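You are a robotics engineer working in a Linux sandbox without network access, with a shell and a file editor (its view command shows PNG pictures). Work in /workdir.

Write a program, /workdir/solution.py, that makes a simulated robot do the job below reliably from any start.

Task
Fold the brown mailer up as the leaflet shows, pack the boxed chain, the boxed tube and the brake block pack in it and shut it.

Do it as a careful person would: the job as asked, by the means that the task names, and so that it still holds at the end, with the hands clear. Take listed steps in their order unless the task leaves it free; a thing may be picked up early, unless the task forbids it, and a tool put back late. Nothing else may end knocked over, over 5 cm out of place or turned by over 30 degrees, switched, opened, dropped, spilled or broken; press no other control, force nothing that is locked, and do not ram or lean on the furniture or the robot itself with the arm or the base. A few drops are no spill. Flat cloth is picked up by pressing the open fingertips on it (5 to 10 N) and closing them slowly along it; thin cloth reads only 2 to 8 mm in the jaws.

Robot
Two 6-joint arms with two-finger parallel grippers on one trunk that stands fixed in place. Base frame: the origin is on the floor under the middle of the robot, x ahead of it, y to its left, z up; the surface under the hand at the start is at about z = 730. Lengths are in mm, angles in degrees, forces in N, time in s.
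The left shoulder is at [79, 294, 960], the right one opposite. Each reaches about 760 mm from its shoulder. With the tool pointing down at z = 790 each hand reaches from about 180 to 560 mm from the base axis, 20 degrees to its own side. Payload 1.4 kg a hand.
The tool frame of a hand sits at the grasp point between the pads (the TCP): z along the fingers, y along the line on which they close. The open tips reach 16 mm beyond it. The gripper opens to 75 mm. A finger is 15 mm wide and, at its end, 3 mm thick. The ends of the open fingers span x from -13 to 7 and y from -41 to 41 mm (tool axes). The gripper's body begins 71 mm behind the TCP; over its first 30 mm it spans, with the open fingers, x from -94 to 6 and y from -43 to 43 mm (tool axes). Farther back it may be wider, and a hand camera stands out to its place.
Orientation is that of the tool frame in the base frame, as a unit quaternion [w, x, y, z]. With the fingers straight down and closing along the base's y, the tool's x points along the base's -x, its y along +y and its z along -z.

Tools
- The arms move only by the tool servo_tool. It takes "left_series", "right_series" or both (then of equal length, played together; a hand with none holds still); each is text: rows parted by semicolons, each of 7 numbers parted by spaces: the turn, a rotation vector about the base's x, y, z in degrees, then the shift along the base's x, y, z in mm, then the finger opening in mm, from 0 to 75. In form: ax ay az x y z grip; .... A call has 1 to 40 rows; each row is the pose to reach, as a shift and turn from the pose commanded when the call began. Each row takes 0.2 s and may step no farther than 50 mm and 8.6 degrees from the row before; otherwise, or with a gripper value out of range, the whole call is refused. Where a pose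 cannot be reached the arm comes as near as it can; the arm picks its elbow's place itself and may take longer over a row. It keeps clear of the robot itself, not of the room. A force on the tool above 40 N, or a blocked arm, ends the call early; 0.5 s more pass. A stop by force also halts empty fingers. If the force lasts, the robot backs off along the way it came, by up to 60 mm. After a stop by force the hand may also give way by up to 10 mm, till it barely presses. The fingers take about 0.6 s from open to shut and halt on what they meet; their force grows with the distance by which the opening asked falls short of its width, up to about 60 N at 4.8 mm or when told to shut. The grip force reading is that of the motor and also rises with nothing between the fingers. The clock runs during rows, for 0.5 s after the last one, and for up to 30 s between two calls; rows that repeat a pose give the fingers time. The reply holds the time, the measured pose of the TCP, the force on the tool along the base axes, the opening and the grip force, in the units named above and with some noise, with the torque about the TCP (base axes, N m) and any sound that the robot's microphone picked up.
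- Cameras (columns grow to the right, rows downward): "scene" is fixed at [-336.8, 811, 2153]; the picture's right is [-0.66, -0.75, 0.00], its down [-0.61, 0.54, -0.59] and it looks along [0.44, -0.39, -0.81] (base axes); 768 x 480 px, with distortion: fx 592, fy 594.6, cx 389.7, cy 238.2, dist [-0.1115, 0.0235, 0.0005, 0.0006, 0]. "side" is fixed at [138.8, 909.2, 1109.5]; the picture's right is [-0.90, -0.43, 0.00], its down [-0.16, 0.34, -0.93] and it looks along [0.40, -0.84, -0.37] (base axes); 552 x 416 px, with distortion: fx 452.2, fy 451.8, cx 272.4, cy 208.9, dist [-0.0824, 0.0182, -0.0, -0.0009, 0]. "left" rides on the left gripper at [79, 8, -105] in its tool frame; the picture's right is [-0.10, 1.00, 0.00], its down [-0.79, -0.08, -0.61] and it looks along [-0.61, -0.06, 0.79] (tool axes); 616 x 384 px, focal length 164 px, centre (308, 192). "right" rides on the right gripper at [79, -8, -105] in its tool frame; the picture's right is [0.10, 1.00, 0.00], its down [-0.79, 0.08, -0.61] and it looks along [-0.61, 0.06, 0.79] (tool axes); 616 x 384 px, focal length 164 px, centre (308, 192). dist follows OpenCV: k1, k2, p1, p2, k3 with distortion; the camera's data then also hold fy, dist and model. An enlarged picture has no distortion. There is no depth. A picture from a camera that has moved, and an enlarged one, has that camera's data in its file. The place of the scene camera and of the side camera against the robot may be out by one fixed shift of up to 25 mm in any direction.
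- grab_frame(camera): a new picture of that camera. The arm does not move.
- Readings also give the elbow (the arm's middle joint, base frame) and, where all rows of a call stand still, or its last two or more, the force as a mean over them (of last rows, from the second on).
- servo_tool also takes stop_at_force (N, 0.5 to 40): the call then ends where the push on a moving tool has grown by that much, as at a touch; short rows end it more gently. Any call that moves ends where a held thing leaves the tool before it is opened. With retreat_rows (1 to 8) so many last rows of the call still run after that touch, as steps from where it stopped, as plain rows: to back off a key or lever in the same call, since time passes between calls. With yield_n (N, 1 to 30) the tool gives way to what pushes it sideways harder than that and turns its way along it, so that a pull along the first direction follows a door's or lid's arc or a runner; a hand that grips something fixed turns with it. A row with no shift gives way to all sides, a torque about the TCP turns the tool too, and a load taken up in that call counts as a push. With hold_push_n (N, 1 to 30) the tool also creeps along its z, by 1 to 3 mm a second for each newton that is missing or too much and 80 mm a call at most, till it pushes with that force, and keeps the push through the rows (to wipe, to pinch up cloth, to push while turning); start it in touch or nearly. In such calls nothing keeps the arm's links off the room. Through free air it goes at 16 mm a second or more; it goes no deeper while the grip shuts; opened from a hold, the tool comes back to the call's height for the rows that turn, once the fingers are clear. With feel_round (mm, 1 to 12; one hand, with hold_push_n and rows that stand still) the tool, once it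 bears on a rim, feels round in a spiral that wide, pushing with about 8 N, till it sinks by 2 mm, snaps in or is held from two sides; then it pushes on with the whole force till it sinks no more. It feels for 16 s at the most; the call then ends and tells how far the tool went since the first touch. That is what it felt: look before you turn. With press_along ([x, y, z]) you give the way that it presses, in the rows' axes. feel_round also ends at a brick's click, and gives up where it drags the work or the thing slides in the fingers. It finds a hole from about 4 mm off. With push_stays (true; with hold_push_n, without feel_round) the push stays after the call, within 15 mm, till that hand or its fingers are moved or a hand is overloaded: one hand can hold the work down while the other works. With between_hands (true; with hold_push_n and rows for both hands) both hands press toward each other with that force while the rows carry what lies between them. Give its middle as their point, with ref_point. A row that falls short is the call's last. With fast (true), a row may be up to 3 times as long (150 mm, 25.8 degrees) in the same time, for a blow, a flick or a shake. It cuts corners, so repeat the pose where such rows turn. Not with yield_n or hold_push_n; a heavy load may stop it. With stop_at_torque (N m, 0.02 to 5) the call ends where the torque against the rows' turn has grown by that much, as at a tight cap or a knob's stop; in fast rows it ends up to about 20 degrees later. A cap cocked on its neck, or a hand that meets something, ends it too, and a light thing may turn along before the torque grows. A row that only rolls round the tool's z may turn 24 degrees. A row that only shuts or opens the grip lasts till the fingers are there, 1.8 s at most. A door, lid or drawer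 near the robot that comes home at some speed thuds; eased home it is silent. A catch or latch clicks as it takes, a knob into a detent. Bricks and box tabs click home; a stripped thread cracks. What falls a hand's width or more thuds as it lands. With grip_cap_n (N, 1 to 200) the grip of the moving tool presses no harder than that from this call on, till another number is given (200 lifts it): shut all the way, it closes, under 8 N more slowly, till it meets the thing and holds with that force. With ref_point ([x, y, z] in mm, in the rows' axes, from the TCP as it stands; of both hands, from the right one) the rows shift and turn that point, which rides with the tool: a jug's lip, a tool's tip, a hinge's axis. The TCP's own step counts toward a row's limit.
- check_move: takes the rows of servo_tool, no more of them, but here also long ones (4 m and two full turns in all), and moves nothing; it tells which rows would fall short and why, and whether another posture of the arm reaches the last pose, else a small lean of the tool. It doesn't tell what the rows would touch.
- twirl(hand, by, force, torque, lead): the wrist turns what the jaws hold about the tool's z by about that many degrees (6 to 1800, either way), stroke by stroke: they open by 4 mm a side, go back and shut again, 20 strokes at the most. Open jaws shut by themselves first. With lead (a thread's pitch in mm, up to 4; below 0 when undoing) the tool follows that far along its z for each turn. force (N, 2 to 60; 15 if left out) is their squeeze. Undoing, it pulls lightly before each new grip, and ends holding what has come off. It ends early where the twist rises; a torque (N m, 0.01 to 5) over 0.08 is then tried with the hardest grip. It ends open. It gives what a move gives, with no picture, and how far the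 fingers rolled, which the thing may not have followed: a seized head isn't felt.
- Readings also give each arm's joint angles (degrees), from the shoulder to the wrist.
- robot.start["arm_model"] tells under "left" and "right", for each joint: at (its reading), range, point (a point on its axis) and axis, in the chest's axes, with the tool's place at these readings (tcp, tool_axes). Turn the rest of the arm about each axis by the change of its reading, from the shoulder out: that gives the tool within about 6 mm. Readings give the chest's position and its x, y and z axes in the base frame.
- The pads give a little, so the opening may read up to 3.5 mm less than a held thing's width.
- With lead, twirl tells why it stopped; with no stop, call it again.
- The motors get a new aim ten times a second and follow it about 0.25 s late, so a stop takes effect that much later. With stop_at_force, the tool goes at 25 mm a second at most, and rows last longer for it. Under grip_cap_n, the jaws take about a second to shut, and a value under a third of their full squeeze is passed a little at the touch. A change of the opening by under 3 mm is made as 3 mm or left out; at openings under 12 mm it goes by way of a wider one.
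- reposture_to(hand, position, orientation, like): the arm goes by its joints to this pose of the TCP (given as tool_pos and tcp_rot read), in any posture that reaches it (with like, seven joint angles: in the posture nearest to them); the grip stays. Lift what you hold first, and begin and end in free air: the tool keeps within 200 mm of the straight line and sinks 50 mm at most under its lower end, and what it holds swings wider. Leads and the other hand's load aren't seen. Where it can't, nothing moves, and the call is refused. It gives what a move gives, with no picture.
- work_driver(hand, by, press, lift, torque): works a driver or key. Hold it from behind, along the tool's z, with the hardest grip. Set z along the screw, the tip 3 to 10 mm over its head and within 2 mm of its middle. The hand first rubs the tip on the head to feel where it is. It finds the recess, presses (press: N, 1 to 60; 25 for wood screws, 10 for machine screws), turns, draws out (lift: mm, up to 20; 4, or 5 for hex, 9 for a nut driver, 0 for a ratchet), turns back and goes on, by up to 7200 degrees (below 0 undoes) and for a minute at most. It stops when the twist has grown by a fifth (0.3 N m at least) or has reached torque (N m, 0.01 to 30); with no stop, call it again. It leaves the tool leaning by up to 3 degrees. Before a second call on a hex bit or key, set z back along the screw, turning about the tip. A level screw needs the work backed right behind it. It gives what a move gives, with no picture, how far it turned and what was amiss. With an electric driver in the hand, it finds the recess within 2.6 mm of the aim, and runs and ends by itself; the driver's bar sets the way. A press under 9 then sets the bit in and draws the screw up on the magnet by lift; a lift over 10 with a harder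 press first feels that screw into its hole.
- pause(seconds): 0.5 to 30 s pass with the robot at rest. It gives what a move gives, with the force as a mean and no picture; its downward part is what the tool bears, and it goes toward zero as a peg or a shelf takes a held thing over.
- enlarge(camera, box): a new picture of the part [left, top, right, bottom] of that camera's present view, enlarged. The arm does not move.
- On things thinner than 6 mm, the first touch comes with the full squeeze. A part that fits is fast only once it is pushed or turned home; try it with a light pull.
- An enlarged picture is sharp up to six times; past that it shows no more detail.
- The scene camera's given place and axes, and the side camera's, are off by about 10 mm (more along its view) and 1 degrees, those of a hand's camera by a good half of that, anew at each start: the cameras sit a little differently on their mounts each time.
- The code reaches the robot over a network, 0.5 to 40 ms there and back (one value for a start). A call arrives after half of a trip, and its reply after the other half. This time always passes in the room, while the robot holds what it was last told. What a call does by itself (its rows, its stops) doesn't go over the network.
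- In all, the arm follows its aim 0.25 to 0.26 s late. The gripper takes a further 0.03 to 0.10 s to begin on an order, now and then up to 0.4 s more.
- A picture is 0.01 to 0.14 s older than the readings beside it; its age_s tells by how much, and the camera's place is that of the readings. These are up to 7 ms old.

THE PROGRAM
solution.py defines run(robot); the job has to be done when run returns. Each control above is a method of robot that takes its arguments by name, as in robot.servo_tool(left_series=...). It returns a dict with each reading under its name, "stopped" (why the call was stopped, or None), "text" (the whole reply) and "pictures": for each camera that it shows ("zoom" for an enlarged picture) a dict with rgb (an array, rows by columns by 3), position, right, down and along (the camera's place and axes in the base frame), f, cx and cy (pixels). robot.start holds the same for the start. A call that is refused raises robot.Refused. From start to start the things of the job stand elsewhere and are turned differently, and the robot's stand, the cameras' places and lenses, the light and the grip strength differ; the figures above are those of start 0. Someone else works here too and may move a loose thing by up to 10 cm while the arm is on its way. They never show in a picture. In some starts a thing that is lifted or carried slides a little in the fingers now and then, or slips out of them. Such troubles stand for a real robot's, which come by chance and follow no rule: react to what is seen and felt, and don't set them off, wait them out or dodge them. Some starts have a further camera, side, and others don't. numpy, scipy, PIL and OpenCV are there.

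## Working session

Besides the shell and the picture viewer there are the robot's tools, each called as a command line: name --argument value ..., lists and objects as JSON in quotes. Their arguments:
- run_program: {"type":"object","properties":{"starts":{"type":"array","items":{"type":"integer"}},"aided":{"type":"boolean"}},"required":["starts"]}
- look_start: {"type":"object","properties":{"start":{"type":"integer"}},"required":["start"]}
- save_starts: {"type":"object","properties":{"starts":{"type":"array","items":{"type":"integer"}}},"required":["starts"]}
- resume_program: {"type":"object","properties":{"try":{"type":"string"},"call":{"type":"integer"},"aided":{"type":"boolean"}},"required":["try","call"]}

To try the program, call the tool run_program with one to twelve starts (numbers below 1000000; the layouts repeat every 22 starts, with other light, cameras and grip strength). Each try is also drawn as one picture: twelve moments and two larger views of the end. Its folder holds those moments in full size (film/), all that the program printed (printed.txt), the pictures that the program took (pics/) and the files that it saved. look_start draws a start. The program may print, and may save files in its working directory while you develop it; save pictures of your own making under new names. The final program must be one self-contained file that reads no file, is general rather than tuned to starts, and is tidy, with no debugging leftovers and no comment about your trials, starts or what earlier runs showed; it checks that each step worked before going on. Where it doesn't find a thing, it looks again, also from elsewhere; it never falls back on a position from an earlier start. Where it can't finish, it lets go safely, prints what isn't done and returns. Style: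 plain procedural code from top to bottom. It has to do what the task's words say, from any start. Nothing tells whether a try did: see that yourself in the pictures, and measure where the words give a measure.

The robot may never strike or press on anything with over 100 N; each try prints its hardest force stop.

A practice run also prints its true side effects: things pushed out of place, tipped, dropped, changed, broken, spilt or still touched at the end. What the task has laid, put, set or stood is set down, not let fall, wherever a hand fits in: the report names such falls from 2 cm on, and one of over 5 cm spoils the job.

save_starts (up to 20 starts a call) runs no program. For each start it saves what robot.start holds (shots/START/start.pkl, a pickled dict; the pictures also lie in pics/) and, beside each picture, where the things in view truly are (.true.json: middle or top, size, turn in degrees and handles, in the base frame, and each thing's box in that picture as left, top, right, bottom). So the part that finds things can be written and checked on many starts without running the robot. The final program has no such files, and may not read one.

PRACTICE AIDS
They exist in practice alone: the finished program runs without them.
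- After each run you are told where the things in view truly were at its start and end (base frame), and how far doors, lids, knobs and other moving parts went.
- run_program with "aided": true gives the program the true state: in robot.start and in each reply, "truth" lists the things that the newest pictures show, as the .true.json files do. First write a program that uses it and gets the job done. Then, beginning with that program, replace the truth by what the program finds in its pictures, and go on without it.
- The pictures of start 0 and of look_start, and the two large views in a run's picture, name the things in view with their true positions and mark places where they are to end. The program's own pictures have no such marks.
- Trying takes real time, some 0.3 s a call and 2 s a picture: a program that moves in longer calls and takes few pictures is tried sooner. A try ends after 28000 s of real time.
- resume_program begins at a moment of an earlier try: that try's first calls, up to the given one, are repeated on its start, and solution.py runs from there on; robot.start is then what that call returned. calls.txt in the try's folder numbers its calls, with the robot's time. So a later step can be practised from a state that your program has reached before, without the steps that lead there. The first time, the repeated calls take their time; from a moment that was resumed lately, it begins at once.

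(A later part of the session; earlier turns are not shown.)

```bash
cd /workdir && cat src/c_blank.py src/d_see.py
```

```text
# ---------------------------------------------------------------- the mailer's shape
# Flat coordinates: u along its length, v toward the lid, and the card's middle at height 0.
HALF_CARD = 1.5


def cut_pattern():
    """Each panel's parent, a point on its crease, the way it leads from there, and its outline."""
    def both(half):
        return half + [(-u, v) for u, v in half[::-1]]
    panels = {
        "base": (None, (0, 0), (0, 1), both([(98.3, -59), (98.3, 59)])),
        "front wall": ("base", (0, -59), (0, -1), both([(95, -59), (95, -120.5)])),
        "back wall": ("base", (0, 59), (0, 1), both([(95, 59), (95, 120)])),
        "lid": ("back wall", (0, 120), (0, 1), both([(87.4, 120), (87.4, 234.3)])),
        "tuck flap": ("lid", (0, 234.3), (0, 1), both([(82.3, 234.3), (82.3, 268), (75.5, 282), (62, 288.5)]))}
    ear = [(95, 62), (146.5, 62), (150, 65.5), (150, 102), (126, 116), (95, 118)]
    wing = [(87.4, 122.5), (97, 124), (108, 131), (120, 143.5), (139, 172), (139, 210), (87.4, 227)]
    for side, s in (("left", -1), ("right", 1)):
        for name, parent, crease, outline in (
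                ("front ear", "front wall", 95, [(u, -v) for u, v in ear]),
                ("back ear", "back wall", 95, ear),
                ("outer wall", "base", 98.3, [(98.3, -60), (159.3, -60.5), (159.3, 60.5), (98.3, 60)]),
                ("wall top", side + " outer wall", 159.3, [(159.3, -56), (166, -56), (166, 56), (159.3, 56)]),
                ("inner wall", side + " wall top", 166, [(166, -56), (225.3, -53.5), (225.3, 53.5), (166, 56)]),
                ("lid wing", "lid", 87.4, wing)):
            panels[f"{side} {name}"] = (parent, (s * crease, 0), (s, 0), [(s * u, v) for u, v in outline])
    return {name: (parent, vec(*point, 0), vec(*way, 0), np.array(outline, float))
            for name, (parent, point, way, outline) in panels.items()}


PANELS = cut_pattern()
FOLDS = list(PANELS)[1:]
EDGE, FLUTES, CREASE, SLOT = range(4)


def blank_lines():
    """Short pieces of every cut edge, row of flutes, crease and slot: panel, kind, both ends and the way out of the panel."""
    lines = []

    def add(panel, kind, a, b, out, heights=(HALF_CARD, -HALF_CARD)):
        count = max(1, round(np.linalg.norm(b - a) / 28))
        for i in range(count):
            for z in heights:
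                ends = [vec(*(a + (b - a) * (i + s) / count), z) for s in (0.08, 0.92)]
                lines.append((panel, kind, ends, vec(*out[:2], 0)))

    for i, (name, (parent, point, way, outline)) in enumerate(PANELS.items()):
        for a, b in zip(outline, np.roll(outline, -1, 0)):
            creases = [other for other, (above, p, w, _) in PANELS.items() if above and name in (other, above)
                       and abs((a - p[:2]) @ w[:2]) + abs((b - p[:2]) @ w[:2]) < 0.1]
            out = unit([b[1] - a[1], a[0] - b[0]])
            if name in creases:
                add(i, CREASE, a, b, way)
            elif not creases and np.linalg.norm(b - a) > 14:
                out *= np.sign(out @ (a - outline.mean(0)))
                add(i, EDGE, a, b, out)
                add(i, FLUTES, a, b, out, (0.2, -0.2) if abs(out[1]) > 0.75 else ())
    for u in (-92, 92):
        for v in (-31, 31):
            add(0, SLOT, vec(u, v - 11), vec(u, v + 11), vec(1, 0), [HALF_CARD])
            for end in (-12.5, 12.5):
                add(0, EDGE, vec(u - 1.5, v + end), vec(u + 1.5, v + end), vec(0, -np.sign(end)), [HALF_CARD])
    return [np.array(column) for column in zip(*lines)]


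LINE_PANEL, LINE_KIND, LINE_ENDS, LINE_OUT = blank_lines()


def on_table(x, y, yaw):
    return frame([x, y, TABLE], turn(UP, yaw))


def box_frame(x=None):
    """The middle of the mailer's base."""
    return on_table(*(S["x"] if x is None else x)[PART["box"]])


def fold(name):
    return S["x"][PART["folds"]][FOLDS.index(name)]


def hinge(name, degrees):
    _, point, way, _ = PANELS[name]
    return frame(point, turn(np.cross(way, UP), degrees)) @ frame(-point)


def panel_frames(x=None):
    """For each panel, the transform that takes its flat coordinates to where it is."""
    x = S["x"] if x is None else x
    frames = {"base": box_frame(x) @ frame(HALF_CARD * UP)}
    for name, degrees in zip(FOLDS, x[PART["folds"]]):
        frames[name] = frames[PANELS[name][0]] @ hinge(name, degrees)
    return frames


def expect(what, value, spread):
    """Start the estimate of a fold, or of the mailer's place, afresh; with no value, from where it was."""
    where = np.arange(55)[PART[what]] if what in PART else [PART["folds"].start + FOLDS.index(what)]
    if value is not None:
        S["x"][where] = value
    S["doubt"][where, :] = 0
    S["doubt"][:, where] = 0
    S["doubt"][where, where] = np.square(spread)


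def loosen(what, spread):
    """Allow for a change in the last three estimates of this part: the mailer's place, or that of an arm's foot."""
    where = np.arange(55)[PART[what]][-3:]
    S["doubt"][where, where] += np.square(spread)


def expect_moved(shift, spread):
    B = shift @ box_frame()
    expect("box", [*B[:2, 3], rotvec(B[:3, :3])[2]], spread)


def hidden(points, eye, frames):
    """Which of the points lie behind a panel, seen from the eye."""
    behind = np.zeros(len(points), bool)
    for name, F in frames.items():
        outline, local, source = PANELS[name][3], apply(inv(F), points), apply(inv(F), eye)
        crosses = local[:, 2] * source[2] < 0
        share = local[:, 2:] / np.where(crosses, local[:, 2] - source[2], 1)[:, None]
        hit = (local + share * (source - local))[:, None, :2] - outline
        side = np.roll(outline, -1, 0) - outline
        area = side[:, 0] * hit[..., 1] - side[:, 1] * hit[..., 0]
        behind |= crosses & ((area > 0).all(1) | (area < 0).all(1))
    return behind


def hand_points(width):
    """Points on the fingers, the gripper's body and its camera."""
    points = [(x, y, -z) for x in (63, 95) for y in (-22, 22) for z in (105, 137)]
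    for z, back, thick in ((0, -7, 3), (12, -17, 5), (25, -28, 8), (45, -47, 15), (68, -92, 25), (87, -94, 25)):
        half = max(width / 2 + thick, 43 * (z > 60))
        points += [(x, y, -z) for x in np.linspace(6, back, 2 - back // 25) for y in (-half, half)]
    return np.array(points + [(x, y, -117) for x in (6, -44, -94) for y in (-43, 43)])


def clearance(poses, width):
    """How near the hand comes to the mailer in these poses."""
    points, least = np.vstack([apply(T, hand_points(width)) for T in poses]), 99.0
    for name, F in panel_frames().items():
        local, outline = apply(inv(F), points), PANELS[name][3]
        beyond = np.maximum(np.maximum(outline.min(0) - local[:, :2], local[:, :2] - outline.max(0)), 0)
        least = min(least, np.sqrt((beyond ** 2).sum(1) + local[:, 2] ** 2).min())
    return least
# ---------------------------------------------------------------- seeing with the hands' cameras
WIDE = [98, 0, 518, 262]
APEX = vec(6.0, 2.0, 0.0)


def told_camera(picture):
    R = np.column_stack([picture["right"], picture["down"], picture["along"]])
    return frame(picture["position"], Rotation.from_matrix(R).as_matrix())


def photo(hand, box=WIDE):
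    picture = dict(S["robot"].enlarge(camera=hand, box=box)["pictures"]["zoom"])
    q = S[hand]["joints"]
    picture.update(hand=hand, joints=q, width=S[hand]["width"],
                   mount=inv(forward(S[hand]["chain"], q)[0]) @ told_camera(picture))
    return picture


def mount(picture, x):
    error = x[PART[picture["hand"]]]
    return frame(error[6:9]) @ picture["mount"] @ frame(0, from_rotvec(error[9:12]))


def camera(picture, x=None):
    x = S["x"] if x is None else x
    slack = x[PART["play"]]
    return real(picture["hand"], picture["joints"], x) @ frame(slack[:3], from_rotvec(slack[3:])) @ mount(picture, x)


def project(picture, C, points):
    local = apply(inv(C), points)
    ray = local[..., :2] / np.maximum(local[..., 2:], 1.0)
    k = picture.get("dist", [0, 0])
    r2 = np.minimum((ray ** 2).sum(-1, keepdims=True), 1.5)
    focal = vec(picture["f"], picture.get("fy", picture["f"]))
    return ray * (1 + k[0] * r2 + k[1] * r2 ** 2) * focal + [picture["cx"] - 0.5, picture["cy"] - 0.5]


def sample(image, pixels):
    grid = pixels.astype(np.float32).reshape(-1, pixels.shape[-2], 2)
    values = cv2.remap(image, grid[..., 0], grid[..., 1], cv2.INTER_LINEAR, borderValue=[np.nan] * 4)
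    return values.reshape(pixels.shape[:-1] + image.shape[2:])


def root(doubt):
    """Columns that span the doubt, each one standard deviation long."""
    size, ways = np.linalg.eigh(doubt)
    return ways[:, size > 1e-6] * np.sqrt(size[size > 1e-6])


def see_fingertips(hand):
    """Learn how the camera sits on its mount from where the open fingers' ends show."""
    picture = photo(hand, [231, 125, 385, 221])
    red, _, blue = cv2.split(cv2.GaussianBlur(picture["rgb"].astype(np.float32), (0, 0), 0.8))
    grey = cv2.blur(red - blue, (3, 3)) < 0.62 * np.median((red - blue)[:200])
    dark = (grey & (red < (np.percentile(red[-60:], 10) + np.median(red[:200])) / 2)).astype(np.uint8)
    labels = cv2.connectedComponents(cv2.morphologyEx(dark, cv2.MORPH_OPEN, np.ones((7, 7))))[1]
    tips = np.array([(APEX + [0, picture["width"] / 2, 0]) * [1, s, 1] for s in (-1, 1)])
    expected = project(picture, mount(picture, S["x"]), tips)
    across = unit(expected[1] - expected[0])
    seen = []
    for corner in (labels[-50:, :110], labels[-50:, -110:]):
        if not corner.any():
            return False
        pixels = np.argwhere(labels == np.bincount(corner[corner > 0]).argmax())[:, ::-1]
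        height = pixels @ [across[1], -across[0]]
        end = pixels[height > height.max() - 5].mean(0)
        seen.append(end + 2.5 * vec(across[1], -across[0]))
    L = root(S["doubt"])
    fit = least_squares(lambda z: np.r_[(project(picture, mount(picture, S["x"] + L @ z), tips) - seen).ravel(), z],
                        np.zeros(L.shape[1]))
    if fit.cost > 12:
        return False
    S.update(x=S["x"] + L @ fit.x, doubt=L @ np.linalg.inv(fit.jac.T @ fit.jac) @ L.T)
    return True


def brown_parts(picture):
    """Where a picture shows card or wood."""
    r, g, b = np.moveaxis(cv2.blur(np.log(picture["rgb"].astype(np.float32) + 4), (3, 3)), 2, 0)
    brown = (r - b > 0.2) & (r - b < 1.15) & (r - g > 0.02) & (r - g < 0.55)
    if brown.any():
        brown &= (g > np.median(g[brown]) - 0.95) & (g - b > 0.55 * np.percentile((g - b)[brown], 75))
    return brown | (r > 5.53) & (g - b > 0.08) & (g - b < 0.5)


def finger_shadow(picture, x):
    """Where the hand's own fingers stand in its picture."""
    covered = np.zeros(picture["rgb"].shape[:2], np.uint8)
    for s in (-1, 1):
        corners = [(px, s * (picture["width"] / 2 + py), pz) for pz, back, thick in ((2, -8, 5), (-45, -47, 17))
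                   for px in (7, back) for py in (-1.5, thick)]
        pixels = project(picture, mount(picture, x), np.array(corners))
        cv2.fillConvexPoly(covered, cv2.convexHull(pixels.round().astype(np.int32)), 1)
    return covered > 0


def card_image(picture):
    """Brightness and redness, as logarithms; blank where a wide patch is neither card nor wood."""
    logs = np.log(picture["rgb"].astype(np.float32) + 4)
    foreign = cv2.morphologyEx((~brown_parts(picture)).astype(np.uint8), cv2.MORPH_OPEN, np.ones((9, 9)))
    image = np.dstack([logs[..., 1], 3 * cv2.blur(logs[..., 0] - logs[..., 1], (3, 3))])
    image[(cv2.erode(foreign, np.ones((11, 11))) > 0) | finger_shadow(picture, S["x"])] = np.nan
    return image


def line_points(x, flat):
    F = np.array(list(panel_frames(x).values()))[LINE_PANEL]
    return np.einsum("nij,n...j->n...i", F[:, :3, :3], flat) + F[:, None, :3, 3]


def line_middles(picture, x):
    return project(picture, camera(picture, x), line_points(x, LINE_ENDS).mean(1))


def card_sides(x, eye):
    """For the lines on the mailer's outline, as the eye sees it, the side on which the card lies; 0 for the rest."""
    ends, frames = line_points(x, LINE_ENDS) - eye, panel_frames(x)
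    aside = np.cross(ends[:, 1], ends[:, 0])
    aside *= 6 / np.linalg.norm(aside, axis=1, keepdims=True)
    return sum(s * hidden(eye + 9 * (ends.mean(1) + s * aside), eye, frames) for s in (1, -1))


def line_peaks(picture, image, x, reach, wanted):
    """For each line in view, the likeliest places across it (pixels from where x has it) and how clear they are."""
    C, middle = camera(picture, x), LINE_ENDS.mean(1, keepdims=True)
    points = line_points(x, np.concatenate([LINE_ENDS, middle, middle + LINE_OUT[:, None]], 1))
    pixels = project(picture, C, points)
    along = pixels[:, 1] - pixels[:, 0]
    length = np.linalg.norm(along, axis=1)
    normal = along[:, ::-1] * [1, -1] / np.maximum(length, 1e-6)[:, None]
    depth = apply(inv(C), points[:, 2])[:, 2]
    bent = np.abs(np.r_[0, x[PART["folds"]]])[LINE_PANEL] > 25
    band = (LINE_KIND == SLOT) | (LINE_KIND == CREASE) & ~bent
    scale = np.where(band, np.abs(((pixels[:, 3] - pixels[:, 2]) * normal).sum(1)), picture["f"] / np.maximum(depth, 1))
    covered = hidden(points[:, :2].reshape(-1, 3), C[:3, 3], panel_frames(x)).reshape(-1, 2).any(1)
    sight = C[:3, 3] - points[:, 2]
    face = ((points[:, 3] - points[:, 2]) * sight).sum(1) / np.linalg.norm(sight, axis=1)
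    unclear = band & (np.abs(middle[:, 0, 0]) > 150) | (LINE_KIND == FLUTES) & ((face * scale < 0.9) | (length < 18))
    use = np.flatnonzero(wanted & ~covered & ~unclear & (depth > 40) & (scale > 0.3) & (length > 2)
                         & ~np.isnan(sample(image, pixels[:, :3])).any((1, 2)))
    if not len(use):
        return None
    band, scale = band[use], scale[use]
    step = np.where(band, 0.6 * scale, 0.6)
    offsets = step[:, None] * np.arange(-reach - 10, reach + 11)
    grid = (pixels[use, 0, None, None] + np.linspace(0, 1, 16)[:, None, None] * along[use, None, None]
            + offsets[:, None, :, None] * normal[use, None, None])
    strips = sample(image, grid)
    profile = strips.mean(1)
    stripes = gaussian_filter1d(np.median(np.abs(strips[:, 2:] - strips[:, :-2])[..., 0], 1), 2, 1, truncate=2.5)
    ridge = gaussian_filter1d(profile[..., 0] - np.nanmean(profile[..., 0], 1, keepdims=True), 3.5, 1, order=2, truncate=3.5)
    edge = np.linalg.norm(gaussian_filter1d(profile, 1.3, 1, order=1, truncate=3), axis=-1)
    side = card_sides(x, C[:3, 3])[use, None]
    lighter, redder = side * np.moveaxis(gaussian_filter1d(profile, 6, 1, order=1, truncate=2), -1, 0)
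    edge *= np.where((side == 0) | (lighter > 0.015), 1, np.nan_to_num(redder / 0.002, nan=1).clip(0.01, 1))
    kind = LINE_KIND[use, None]
    response = np.nan_to_num(np.select([kind == FLUTES, kind == SLOT, band[:, None]],
                                       [stripes / 0.1, ridge / 0.0048, ridge / 0.0012], edge / 0.012))
    before, here, after = response[:, :-2], response[:, 1:-1], response[:, 2:]
    peaks = np.where((here > before) & (here >= after) & (here > 0) & (before * after != 0), here, 0)
    places = offsets[:, 1:-1] + step[:, None] * 0.5 * (before - after) / np.minimum(before - 2 * here + after, -1e-6)
    best = np.argsort(-peaks, 1)[:, :6]
    clear = np.take_along_axis(peaks, best, 1) ** 3
    noise = np.hypot(0.4, scale * np.where((LINE_KIND[use] == CREASE) & ~band, 1.3, 0.45))
    return use, normal[use], np.take_along_axis(places, best, 1).clip(-999, 999), clear / (1 + clear), noise


def best_match(A, z0, places, clear, noise, tries, blur):
    """The parameters that put the most lines on peaks; lines move by A per unit of the parameters."""
    z = z0 + np.random.default_rng(0).normal(size=(tries, len(z0))) * np.linspace(0, 1.3, tries)[:, None]
    sway = np.linalg.norm(A, axis=1)
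    for share in [*np.geomspace(blur, 0.02, 12), 0, 0, 0]:
        spread = np.hypot(noise, share * sway)
        miss = places - ((z - z0) @ A.T)[..., None]
        like = clear * np.exp(-0.5 * (miss / spread[:, None]) ** 2)
        total = like.sum(-1) + 1e-12
        weight = total / (total + 0.1) / spread ** 2
        goal = (like * places).sum(-1) / total + A @ z0
        normal = A.T * weight[:, None] @ A + np.eye(len(z0))
        z = np.linalg.solve(normal, ((weight * goal) @ A)[..., None])[..., 0]
    best = np.argmax(np.log(total + 0.1).sum(1) - 0.5 * (z ** 2).sum(1))
    return z[best], normal[best], total[best] / (total[best] + 0.1)


def line_sway(picture, x, L):
    """How far each line's middle moves in the picture for each column of L."""
    now = line_middles(picture, x)
    return np.stack([(line_middles(picture, x + 0.01 * column) - now) / 0.01 for column in L.T], -1)


def fit_lines(picture, image, x, doubt, wanted):
    """The estimates and their doubt, brought into line with a picture, and how well each line in view matched."""
    L = root(doubt)
    z = np.zeros(L.shape[1])
    for reach, tries, blur in ((55, 120, 0.4), (20, 1, 0.1), (8, 1, 0.03)):
        found = line_peaks(picture, image, x + L @ z, reach, wanted)
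        if found is None:
            return x, doubt, np.zeros(1)
        use, normal, places, clear, noise = found
        A = np.einsum("nik,ni->nk", line_sway(picture, x + L @ z, L)[use], normal)
        z, sure, matched = best_match(A, z, places, clear, noise, tries, blur)
    return x + L @ z, L @ np.linalg.inv(sure) @ L.T, matched


def outline_scores(picture, image, x, wanted, shifts, yaw, gap):
    """For each shift of the mailer, how plainly each piece of its outline parts the redder card from the wood."""
    C = camera(picture, x)
    rims = (line_points(x, LINE_ENDS + LINE_OUT[:, None]) - line_points(x, LINE_ENDS))[:, 0, 2] * (LINE_KIND == EDGE) > 0.7
    sides = card_sides(x, C[:3, 3]) * (LINE_ENDS[:, 0, 2] > 1) * (wanted & ~rims)
    ends = apply(box_frame(x) @ frame(0, turn(UP, yaw)) @ inv(box_frame(x)), line_points(x, LINE_ENDS)[sides != 0])
    pixels = project(picture, C, ends + np.reshape(shifts, (-1, 1, 1, 3)))
    scale = gap * sides[sides != 0] / np.linalg.norm(ends[:, 1] - ends[:, 0], axis=1)
    inward = (pixels[:, :, 1] - pixels[:, :, 0])[..., ::-1] * [1, -1] * scale[:, None]
    smooth = cv2.blur(np.nan_to_num(image, nan=1e4), (5, 5))
    smooth[smooth > 9] = np.nan
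    lighter, redder = np.moveaxis(sample(smooth, pixels.mean(2) + inward) - sample(smooth, pixels.mean(2) - inward), -1, 0)
    return np.where((lighter > 0.12) & (redder < 0.04), np.nan, np.tanh(redder / 0.05))  # wood in shade is as red as card


def search_mailer(picture, image, wanted, reach, swing):
    """Estimates and doubt that put the mailer's outline where the picture best shows it, within these bounds."""
    steps = np.arange(-reach, reach + 1, 12.0)
    shifts = np.array([(a, b, 0) for a in steps for b in steps if np.hypot(a, b) < reach + 8])
    yaws = np.arange(-swing, swing + 1, 5.0)
    scores = np.array([np.nansum(outline_scores(picture, image, S["x"], wanted, shifts, yaw, 13) - 0.3, 1) for yaw in yaws])
    i, j = np.unravel_index(scores.argmax(), scores.shape)
    found, doubt = S["x"].copy(), S["doubt"].copy()
    found[PART["box"]] += [*shifts[j, :2], yaws[i]]
    ahead = apply(inv(camera(picture)), line_points(found, LINE_ENDS).mean(1))
    use = ahead[:, 2] > 0.5 * np.linalg.norm(ahead, axis=1)
    x = S["x"]
    if S[picture["hand"]]["seen"] or not S[other(picture["hand"])]["seen"]:
        x = found
        doubt[PART["box"], PART["box"]] += np.diag([60.0, 60.0, 15.0]) ** 2
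    L = root(doubt)
    goal = line_middles(picture, found)
    fit = least_squares(lambda z: np.r_[(line_middles(picture, x + L @ z) - goal)[use].ravel() / 70, z],
                        np.zeros(L.shape[1]), max_nfev=4)
    return x + L @ fit.x, L @ np.linalg.inv(fit.jac.T @ fit.jac) @ L.T


def merit(picture, image, x, wanted, matched):
    """Above 0 where enough lines match, and the outline runs between card and wood."""
    outline = outline_scores(picture, image, x, wanted, np.zeros(3), 0, 7)
    return min(matched.sum() / (len(matched) + 6) - 0.45, (np.nansum(outline) + 2) / (np.isfinite(outline).sum() + 3) - 0.5)


def fit_mailer(picture, wanted=True, reach=108, swing=30):
    """Bring the estimates into line with a picture, searching wider if need be; tells whether they fit."""
    expect("play", 0, [0.8, 0.8, 0.6, 0.25, 0.25, 0.2])
    image, fits = card_image(picture), []
    for wide in (False, True):
        start = search_mailer(picture, image, wanted, reach, swing) if wide else (S["x"], S["doubt"])
        x, doubt, matched = fit_lines(picture, image, *start, wanted)
        fits.append((merit(picture, image, x, wanted, matched) - 0.05 * wide, x, doubt))
        if fits[0][0] > 0.17 and S[picture["hand"]]["seen"]:
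            break
    best, x, doubt = max(fits, key=lambda fit: fit[0])
    if best > 0:
        S.update(x=x, doubt=doubt)
        S[picture["hand"]]["seen"] = True
    return best > 0


def lines_of(names):
    """Which lines lie on these panels or on those that hang on them."""
    family = set(names)
    for name, (parent, *_) in PANELS.items():
        if parent in family:
            family.add(name)
    return np.array([name in family for name in PANELS])[LINE_PANEL]


def scan_fold(picture, name, low, high):
    """Try a fold at every angle between these, and expect it at the one that the picture bears out best."""
    image, x, wanted = card_image(picture), S["x"].copy(), lines_of([name])

    def score(angle):
        x[PART["folds"].start + FOLDS.index(name)] = angle
        found = line_peaks(picture, image, x, 8, wanted)
        if found is None:
            return 0
        use, _, places, clear, noise = found
        matched = (clear * np.exp(-0.5 * (places / (noise[:, None] + 1)) ** 2)).max(1)
        return np.where(LINE_KIND[use] == FLUTES, 2 * matched - 1, matched - 0.3).sum()

    expect(name, max(np.arange(low, high + 1, 2.0), key=lambda angle: score(angle) - 0.01 * abs(angle - fold(name))), 3)
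```

```bash
cd /workdir && cat src/e_look.py src/f_crease.py
```

```text
# ---------------------------------------------------------------- looking round
MAP_X, MAP_Y = np.arange(150, 800, 5.0), np.arange(-150, 650, 5.0)
FROM_ABOVE = [(0, -10, 160, 10), (0, 0, 210, 20)]
ALONG = [(s * 30, 0, 150, 0, 0, s * 80) for s in (1, -1)]
FROM_FRONT = [(0, -45, 185, 5), (-20, -50, 180, 18, 0, -20), (20, -50, 200, 12, 0, 20)]


def over(u, v, z, tilt=0.0, lean=0.0, roll=0.0):
    """A pose at the mailer with the camera toward its front, the hand tilted to the front and leaning to its right."""
    R = turn([0, 1, 0], lean) @ turn([1, 0, 0], tilt) @ turn(UP, roll) @ axes(-UP, [0, -1, 0])
    return box_frame() @ frame([u, v, z], R)


def facing(hand, point, distance, tilt=0.0, lean=0.0, roll=0.0):
    """A pose in reach whose camera looks at the point, from about this far and from the side of the arm's foot."""
    foot = S[hand]["chain"]["knots"][0]
    outward = unit((point - foot) * [1, 1, 0])
    R = axes(UP, outward) @ turn([0, 1, 0], -tilt) @ turn([1, 0, 0], lean) @ turn(UP, roll) @ DOWN
    tip = point - R @ (vec(79, 0, -121) + distance * vec(-0.22, 0, 0.975))
    tip[2] = max(tip[2], TABLE + 85)
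    easy = vec(*(foot + (310 + 2.5 * tilt) * outward)[:2], min(tip[2], TABLE + 230))
    poses = [frame(tip + k * (easy - tip), R) for k in np.linspace(0, 1, 21)]
    return poses[np.argmax(np.minimum(motors(hand, poses)[1], 12))]


def look(hand, views=FROM_ABOVE, folds=None, drift=(6, 6, 3)):
    """Find the mailer anew, and the given folds between their bounds, from the first view that shows them."""
    folds, grip = folds or {}, 0 if fold("back wall") > 45 else 75
    middle = apply(box_frame(), [0, 30, 20])
    for view in [*views, None, None]:
        T = over(*view) if view else facing(hand, middle, 380, np.random.uniform(5, 25), 0, np.random.uniform(-30, 30))
        if motors(hand, T)[1] < 2 or clearance([T], grip) < 10:
            continue
        travel(hand, T, 100, grip, rest=2)
        picture, before = photo(hand), box_frame()[:3, 3]
        loosen("box", drift)
        if not fit_mailer(picture, ~lines_of(folds)):
            continue
        for name, bounds in folds.items():
            scan_fold(picture, name, *bounds)
        if np.linalg.norm(box_frame()[:3, 3] - before) < 35 and (not folds or fit_mailer(picture)):
            return picture
    raise RuntimeError("the mailer is not to be seen")


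def glance(hand, T, grip):
    """Touch up the estimates from one view, on the way to the next hold."""
    if np.linalg.norm((aim(hand) - T)[:3, 3]) > 130:
        travel(hand, T, 150, grip, rest=2)
    else:
        move(hand, [T], grip=grip, rest=2)
    loosen("box", (4, 4, 2))
    fit_mailer(photo(hand), True, 36, 10)


def calibrate(hand):
    """Learn an arm's errors from views of the flat blank."""
    fits = []
    for i, view in enumerate([(330, 15, 0, 0), (240, 0, 0, 0), (240, 5, 0, 80), (250, 5, 33, 0), (240, 5, 0, -80),
                              (250, 5, -33, 0), (260, 42, 0, 0), (240, 25, 0, 40), (230, 25, 0, -40)]):
        travel(hand, facing(hand, apply(box_frame(), [0, 30, 0]), *view), 85, 75, rest=2)
        fits.append(fit_mailer(photo(hand)))
        if i and not S[hand].get("tips seen"):
            S[hand]["tips seen"] = see_fingertips(hand)
    if sum(fits) < 5 or not S[hand]["tips seen"]:
        raise RuntimeError(f"the {hand} camera does not show the blank and the fingers well")


def map_table(pictures):
    """Where the table's near edge runs, and how far each place on the table is from the things that stand on it."""
    grid = np.stack(np.meshgrid(MAP_X, MAP_Y, [TABLE], indexing="ij"), -1)[:, :, 0]
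    foreign = np.zeros(grid.shape[:2], bool)
    for picture in pictures:
        brown, green = brown_parts(picture)[:160], picture["rgb"][:160, :, 1]
        brown &= green > 0.55 * np.median(green[brown])
        rest = cv2.morphologyEx((~brown).astype(np.float32), cv2.MORPH_OPEN, np.ones((3, 3)))
        foreign |= sample(rest, project(picture, camera(picture), grid)) > 0.5
    S["edge"] = np.median((foreign * MAP_X[:, None])[MAP_X < 420][:, (MAP_Y > 100) & (MAP_Y < 450)].max(0))
    foreign[MAP_X < S["edge"] + 25] = False
    foreign = cv2.morphologyEx(foreign.astype(np.uint8), cv2.MORPH_CLOSE, np.ones((1, 31))) > 0
    S["free"] = 5 * cv2.distanceTransform((~foreign).astype(np.uint8), cv2.DIST_L2, 5)


def free_space(points):
    """The least distance from these points to the things on the table."""
    i, j = (np.searchsorted(axis[:-1], np.asarray(points)[..., k]) for k, axis in enumerate((MAP_X, MAP_Y)))
    return S["free"][i, j].min()


def survey():
    """Find the blank, learn both arms' errors from it, and map the table."""
    expect("box", [410, 150, -90], [100, 100, 50])
    park(RIGHT)
    pictures = []
    for x, tilt in ((290, -5), (400, 38)):
        travel(LEFT, frame([x, 190, TABLE + 240], turn([0, 1, 0], -tilt) @ DOWN), 190, 75, rest=2)
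        pictures.append(photo(LEFT, [0, 0, 616, 384]))
    if not any(fit_mailer(picture, True, 252, 180) for picture in pictures):
        look(LEFT, [], drift=(100, 100, 50))
    calibrate(LEFT)
    park(LEFT)
    calibrate(RIGHT)
    park(RIGHT)
    map_table(pictures)
# ---------------------------------------------------------------- creasing the blank with the left hand
KEPT = 0.6  # the share of a fold that the card keeps when it has been held for some seconds


def crease_frame(name, s):
    """On a crease, s from the blank's middle line: y leads out along the flat flap, z out of its parent."""
    parent, point, way, _ = PANELS[name]
    return panel_frames()[parent] @ frame(point + s * np.abs(way[[1, 0, 2]]), np.column_stack([np.cross(way, UP), way, UP]))


def flap_length(name):
    _, point, way, outline = PANELS[name]
    return ((outline - point[:2]) @ way[:2]).max()


def across(C, flip, y, z, lean, shift=0.0):
    """Jaws across a crease, leaning outward; their middle lies shift outward of the point y, z."""
    return C @ frame([0, y, z], turn([1, 0, 0], -lean)) @ frame([0, shift, 0], axes(-UP, [flip, 0, 0]))


def faces(C, flip, angle, reach, tilt=0.0):
    """Holding a flap by its faces, at this reach from its crease."""
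    return across(C, flip, reach * cos(angle), reach * sin(angle), 90 - angle) @ frame(0, turn([0, 1, 0], tilt))


def under_edge(C, flip, lean):
    """The way on which a leaning hand gets its outer finger under the edge of a flap and brings that upright."""
    return [across(C, flip, 60 + k * sin(lean), 3 + k * cos(lean), lean, -18) for k in (45, 0)] + [faces(C, flip, 98, 40)]


def stance(name, poses):
    """A place on a crease, over the table, and a side for the camera, from which the hand best reaches the poses."""
    places = {"front wall": (45, -45), "back ear": (84,), "inner wall": (0, -25)}[" ".join(name.split()[-2:])]
    creases = [crease_frame(name, s) for s in places]
    creases = [C for C in creases if C[0, 3] > S["edge"] + 10] or [max(creases, key=lambda C: C[0, 3])]
    return roomiest(LEFT, [(C, flip) for C in creases for flip in (1, -1)], lambda choice: poses(*choice))


def widest_lean(name, most):
    """How far the hand can lean out to get under a flap."""
    for lean in range(most, 0, -2):
        if motors(LEFT, under_edge(*stance(name, lambda *at: under_edge(*at, lean)), lean))[1].min() > 4:
            return lean
    return 0


def shut_on_card(hand):
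    move(hand, [], grip=0, grip_cap_n=200, rest=1)
    need(1 < S[hand]["width"] < 12, "the fingers missed the card")
    holds(hand)


def take(hand, T, opening=30, back=45):
    travel(hand, drawn_back(hand, T, back), 110, opening)
    place(hand, [T])
    shut_on_card(hand)


def release(hand, opening=30, back=45):
    S[hand]["holding"] = False
    move(hand, [pose(hand)], rest=1)
    move(hand, [], grip=opening, rest=1)
    move(hand, [drawn_back(hand, aim(hand), back)])


def press_inner(T, flip, width, force):
    return pushing(LEFT, T, -force * UP, [0, flip * width / 2, 0])


def pinch(name, force, attempt):
    """Lift a flat flap: one finger presses beside its crease, and the other rolls its edge up."""
    C, flip = stance(name, lambda *at: [across(*at, -10, 1, lean, 37.5) for lean in (4, -10, -20, -30, -40)])
    angle, length = fold(name), flap_length(name)
    level, span = ((3, 70), (2.2, 69), (3.6, 71.5), (1.5, 70), (2.7, 72))[attempt]
    inside = min(span - length * cos(angle) - 12 * sin(angle), 14)
    leans = [a for a in np.linspace(0, -32, 9) if a > -10 or motors(LEFT, across(C, flip, -inside, 1, a, 32))[1] > 9]

    def press(leans, rise, **options):
        """Roll the hand about its inner fingertip; tells how much higher to aim for the force to be right."""
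        width = S[LEFT]["width"]
        poses = [press_inner(across(C, flip, -inside, rise, lean, width / 2), flip, width, force) for lean in leans]
        move(LEFT, poses, speed=65, **options)
        return rise + np.clip((S[LEFT]["force"][2] - force - 2) / 5, -1.5, 2.5)

    T = across(C, flip, -inside, 1, level, 37.5)
    travel(LEFT, frame((25 + length * sin(angle)) * UP + 6 * C[:3, 1]) @ T, 100, 75)
    place(LEFT, [frame(7 * UP + 6 * C[:3, 1]) @ T, frame(5 * UP) @ T])
    move(LEFT, [frame(-4 * UP) @ T], speed=40, rest=1)
    rise = press([level], 1 + np.clip((S[LEFT]["force"][2] - 16) / 6, 0, 5), rest=1)
    move(LEFT, [], rest=1, grip=0, grip_cap_n=10)
    if S[LEFT]["width"] > length * cos(angle) - 2.5:
        for part in np.array_split(leans, 3):
            rise = press(part, rise, grip_cap_n=max(force / 1.8, 10))
        wait(6)
    T = pose(LEFT)
    move(LEFT, [frame(4 * UP) @ T @ frame([0, -flip * 4, 0]), across(C, flip, -12, 40, -10, 37.5)], grip=75, grip_cap_n=200)
    expect(name, KEPT * (angle + 32), 8)


def grab(name, C, flip, lean):
    """Get the outer finger under a raised flap and take it by its faces; tells how far from the crease."""
    angle, length = fold(name), flap_length(name)
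    edge = length * vec(cos(angle), sin(angle)) + 2.5 * vec(sin(angle), -cos(angle))
    up = vec(sin(lean), cos(lean))
    depth = min(22, (apply(C, [0, *edge])[2] - TABLE - 3.5) / cos(lean))
    under = edge - depth * up
    opening = max(abs(depth * cos(lean + angle) / sin(lean + angle)) + 12, 22)
    far, near, there = (across(C, flip, *(under + [out, 0] + back * up), lean, -opening / 2)
                        for out, back in ((7, 42), (7, 3), (1, 1)))
    travel(LEFT, far, 100, opening)
    place(LEFT, [near, there], speed=100)
    move(LEFT, [], grip=0, grip_cap_n=14, rest=1)
    held, start = across(C, flip, *((length - depth) * up), lean), aim(LEFT)
    for k, squeeze in ((0.5, 14), (0.9, 25), (1, 55)):
        move(LEFT, [between(start, held, k)], speed=30, grip_cap_n=squeeze)
    shut_on_card(LEFT)
    return length - depth


def bend(name, lean, top, seconds=8):
    """Take a flap by its faces and hold it folded over."""
    C, flip = stance(name, lambda *at: under_edge(*at, lean) + [faces(*at, a, 40) for a in range(100, top, 4)])
    while top > 80 and motors(LEFT, faces(C, flip, top, 40))[1] < 5:
        top -= 3
    reach = grab(name, C, flip, lean)
    move(LEFT, [faces(C, flip, a, reach) for a in np.linspace(90 - lean, top, 10)], rest=1)
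    wait(seconds)
    move(LEFT, [faces(C, flip, a, reach) for a in np.linspace(top, KEPT * top + 3, 6)], rest=1)
    release(LEFT)
    expect(name, KEPT * top, 8)


def overfold(name, angle, lean=22):
    """Squeeze a raised flap over toward a finger that holds its parent down."""
    inside = flap_length(name) - 7
    C, flip = stance(name, lambda *at: [across(*at, -inside, 1, -a, 37.5) for a in (3, lean)])

    def jaws(k, width):
        return across(C, flip, -inside, 1.0, -3 - (lean - 3) * k, width / 2)

    def pressed(k, width):
        return press_inner(jaws(k, width), flip, width, 15), width

    out = frame(12 * C[:3, 1])
    travel(LEFT, frame(70 * UP) @ out @ jaws(0, 75), 100, 75)
    place(LEFT, [frame(8 * UP) @ out @ jaws(0, 75), frame(4 * UP) @ jaws(0, 75)], speed=100)
    last = (inside * sin(angle) + HALF_CARD * (1 + cos(angle))) / sin(angle - lean)
    squeeze = [pressed(1, w) for w in np.linspace(75, last, 12)]
    play(LEFT, [(frame(-z * UP) @ jaws(0, 75), 75) for z in (0, 1.5, 3)] + [pressed(0, 75)] * 2
         + [pressed(k, 75) for k in np.linspace(0, 1, 9)] + squeeze[:1] + squeeze + squeeze[-1:])
    wait(12)
    away = ((0, 0, 1), (0, 4, 1), (5, 12, 0.8), (10, 35, 0.6), (10, 70, 0.4))
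    play(LEFT, squeeze[::-2] + squeeze[:1] + [(frame(z * UP + y * C[:3, 1]) @ jaws(k, 75), 75) for y, z, k in away])
    expect(name, KEPT * (angle - 4), 8)


def ear_grip(name, angle, flip):
    """Holding an ear of the raised front wall from its top edge."""
    C = crease_frame(name, -100)
    return C @ frame(0, turn([1, 0, 0], angle)) @ frame([0, 38, 0], axes([-np.sign(C[2, 0]), 0, 0], [0, flip, 0]))


def turn_ear(name, top):
    angles = np.linspace(fold(name), top, 14)
    flip = roomiest(LEFT, (1, -1), lambda f: [ear_grip(name, a, f) for a in angles])
    take(LEFT, ear_grip(name, angles[0], flip))
    move(LEFT, [ear_grip(name, a, flip) for a in angles], rest=1)
    wait(12)
    move(LEFT, [ear_grip(name, a, flip) for a in np.linspace(top, KEPT * top + 3, 6)], rest=1)
    release(LEFT)
    expect(name, KEPT * (top - 6), 8)


def footprint():
    """Points along the edges of the mailer's panels."""
    return line_points(S["x"], LINE_ENDS).reshape(-1, 3)


def by_front_wall(angle, tilt, s, flip):
    """The way to the front wall, and the hold on it that sets it at this angle."""
    C = crease_frame("front wall", s)
    held = faces(C, flip, angle, 38, tilt)
    first = frame(faces(C, flip, fold("front wall"), 50)[:3, 3] - faces(C, flip, angle, 50)[:3, 3]) @ held
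    return [first @ frame([0, 0, -45]), first, held]


def carry(goal, lift=8, opening=30):
    """Take the mailer by its front wall to a place (x, y, turn), keeping it off the things on the table."""
    middle = frame([0, 60, 0])
    here, there = box_frame() @ middle, on_table(*goal) @ middle
    points = footprint()

    def shifts(detour):
        return [frame([-detour * min(2 * sin(180 * k), 1), 0, 0]) @ between(here, there, k) @ inv(here)
                for k in np.linspace(0, 1, 13)]

    def poses(choice):
        *approach, held = by_front_wall(*choice)
        return approach + [shift @ held for shift in way]

    def space(way, beyond):
        swept = np.vstack([apply(shift, points) for shift in way[1:-1]])
        return free_space(np.vstack([swept[swept[:, 0] > beyond], here[:3, 3]]))

    way = max((shifts(detour) for detour in (0, 25, 50, 75, 100)), key=lambda way: min(space(way, 630), 20))
    lift = 55 if lift and space(way, 0) < 10 else lift
    path = in_reach(LEFT, poses(roomiest(LEFT, product((fold("front wall"), 90), (0, -20, 20), (30, -30), (1, -1)), poses)))
    need(len(path) > 3, "the front wall is out of reach")
    take(LEFT, path[1], opening)
    move(LEFT, [frame(lift * UP) @ T for T in path[2:]], speed=90)
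    place(LEFT, path[-1:], speed=90)
    expect_moved(way[len(path) - 3], [8, 8, 3])
    release(LEFT, opening)


def tip_over(side, angle):
    """Tip the blank by its front wall, so that the table bends the flaps on that side."""
    s = -1 if side == LEFT else 1
    pivot = box_frame() @ frame([s * 98.3, 0, HALF_CARD])

    def poses(flip):
        *approach, held = by_front_wall(88, -20 * s * flip, 0, flip)
        return approach + [pivot @ frame(0, turn([0, s, 0], a)) @ inv(pivot) @ held for a in np.linspace(0, angle, 12)]

    _, first, *path = poses(roomiest(LEFT, (1, -1), poses))
    path = in_reach(LEFT, [first] + path)
    take(LEFT, first)
    move(LEFT, path, rest=1)
    wait(8)
    move(LEFT, path[::-1], rest=1)
    release(LEFT)
    for part, share in ((" outer wall", 0.52), (" back ear", 0.4)):
        expect(side + part, max(fold(side + part), share * angle), 8)
    for name in (side + " wall top", side + " inner wall", side + " lid wing", "back wall", "lid"):
        expect(name, None, 4)


def work_fold(name, least, step, tries=3, views=FROM_ABOVE):
    """Repeat a step, looking after each, till a fold rests at this angle or more."""
    for attempt in range(tries):
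        before = fold(name)
        if before >= least:
            break
        try:
            step(attempt)
        except RuntimeError as trouble:
            print(f"{name}: {trouble}")
            back_off(LEFT)
        look(LEFT, views, {name: (max(before - 20, -1), 112)})
    return fold(name) >= least


def bring_to(goal, slack, views=FROM_ABOVE, **options):
    """Carry the mailer to a place unless it lies within this slack of it (mm, and half as many degrees)."""
    for _ in range(3):
        miss = S["x"][PART["box"]] - goal
        if np.hypot(*miss[:2]) < slack and abs((miss[2] + 180) % 360 - 180) < slack / 2:
            return
        try:
            carry(goal, **options)
        except RuntimeError as trouble:
            print(f"carrying the mailer: {trouble}")
            back_off(LEFT)
        expect("front wall", None, 3)
        look(LEFT, views)


def push_out(way):
    """Slide the flat blank away from the robot, with the fingertips on its base."""
    T = frame(box_frame()[:3, 3] + 3 * UP, turn([0, 1, 0], -8) @ DOWN)
    travel(LEFT, frame(30 * UP) @ T, 100, 40)
    place(LEFT, [frame(3 * UP) @ T])
    move(LEFT, [pushing(LEFT, frame([x, 0, 0]) @ T, vec(push, 0, -14)) for x, push in ((0, 0), (0, 6), (way, 6))], speed=50, rest=2)
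    move(LEFT, [frame(z * UP) @ pose(LEFT) for z in (0, 40)])
    expect_moved(frame([0.7 * way, 0, 0]), [15, 8, 3])
    look(LEFT)


def raise_flap(name, force, most, views=FROM_ABOVE):
    """Bring a flap that may still lie flat to where it stands up."""
    for _ in range(2):
        work_fold(name, min(51 - widest_lean(name, most), 36), lambda attempt: pinch(name, force, attempt), 5, views)
        if work_fold(name, 45, lambda attempt: bend(name, widest_lean(name, most), 117), 2, views):
            return
    raise RuntimeError(f"the {name} does not come up")


def creasing_place():
    return vec(max(S["edge"] + 48, 345), 300, -90)


def crease_front():
    look(LEFT)
    for _ in range(4):
        if widest_lean("front wall", 38) < 20 and box_frame()[0, 3] < 370 and free_space(footprint() + [30, 0, 0]) > 5:
            push_out(30)
    raise_flap("front wall", 24, 38, ALONG + FROM_ABOVE)
    bring_to(creasing_place(), 20)
    need(work_fold("front wall", 74, lambda attempt: bend("front wall", 10, 132, 14), 2) or fold("front wall") > 66,
         "the front wall does not stay up")
    for side in HANDS:
        ear = side + " front ear"
        bring_to(creasing_place(), 25)
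        need(work_fold(ear, 83, lambda attempt: turn_ear(ear, 155 + 5 * attempt)) or fold(ear) > 72, f"the {ear} springs back")


def crease_sides():
    for side in HANDS:
        bring_to(creasing_place(), 30)
        need(work_fold(side + " outer wall", 18, lambda attempt: tip_over(side, 65)), f"the {side} side does not come up")
    for side in HANDS:
        ear = side + " back ear"
        bring_to(creasing_place(), 30)
        raise_flap(ear, 16, 30)
        need(work_fold(ear, 83, lambda attempt: overfold(ear, 157 + 4 * attempt)) or fold(ear) > 72, f"the {ear} springs back")
```

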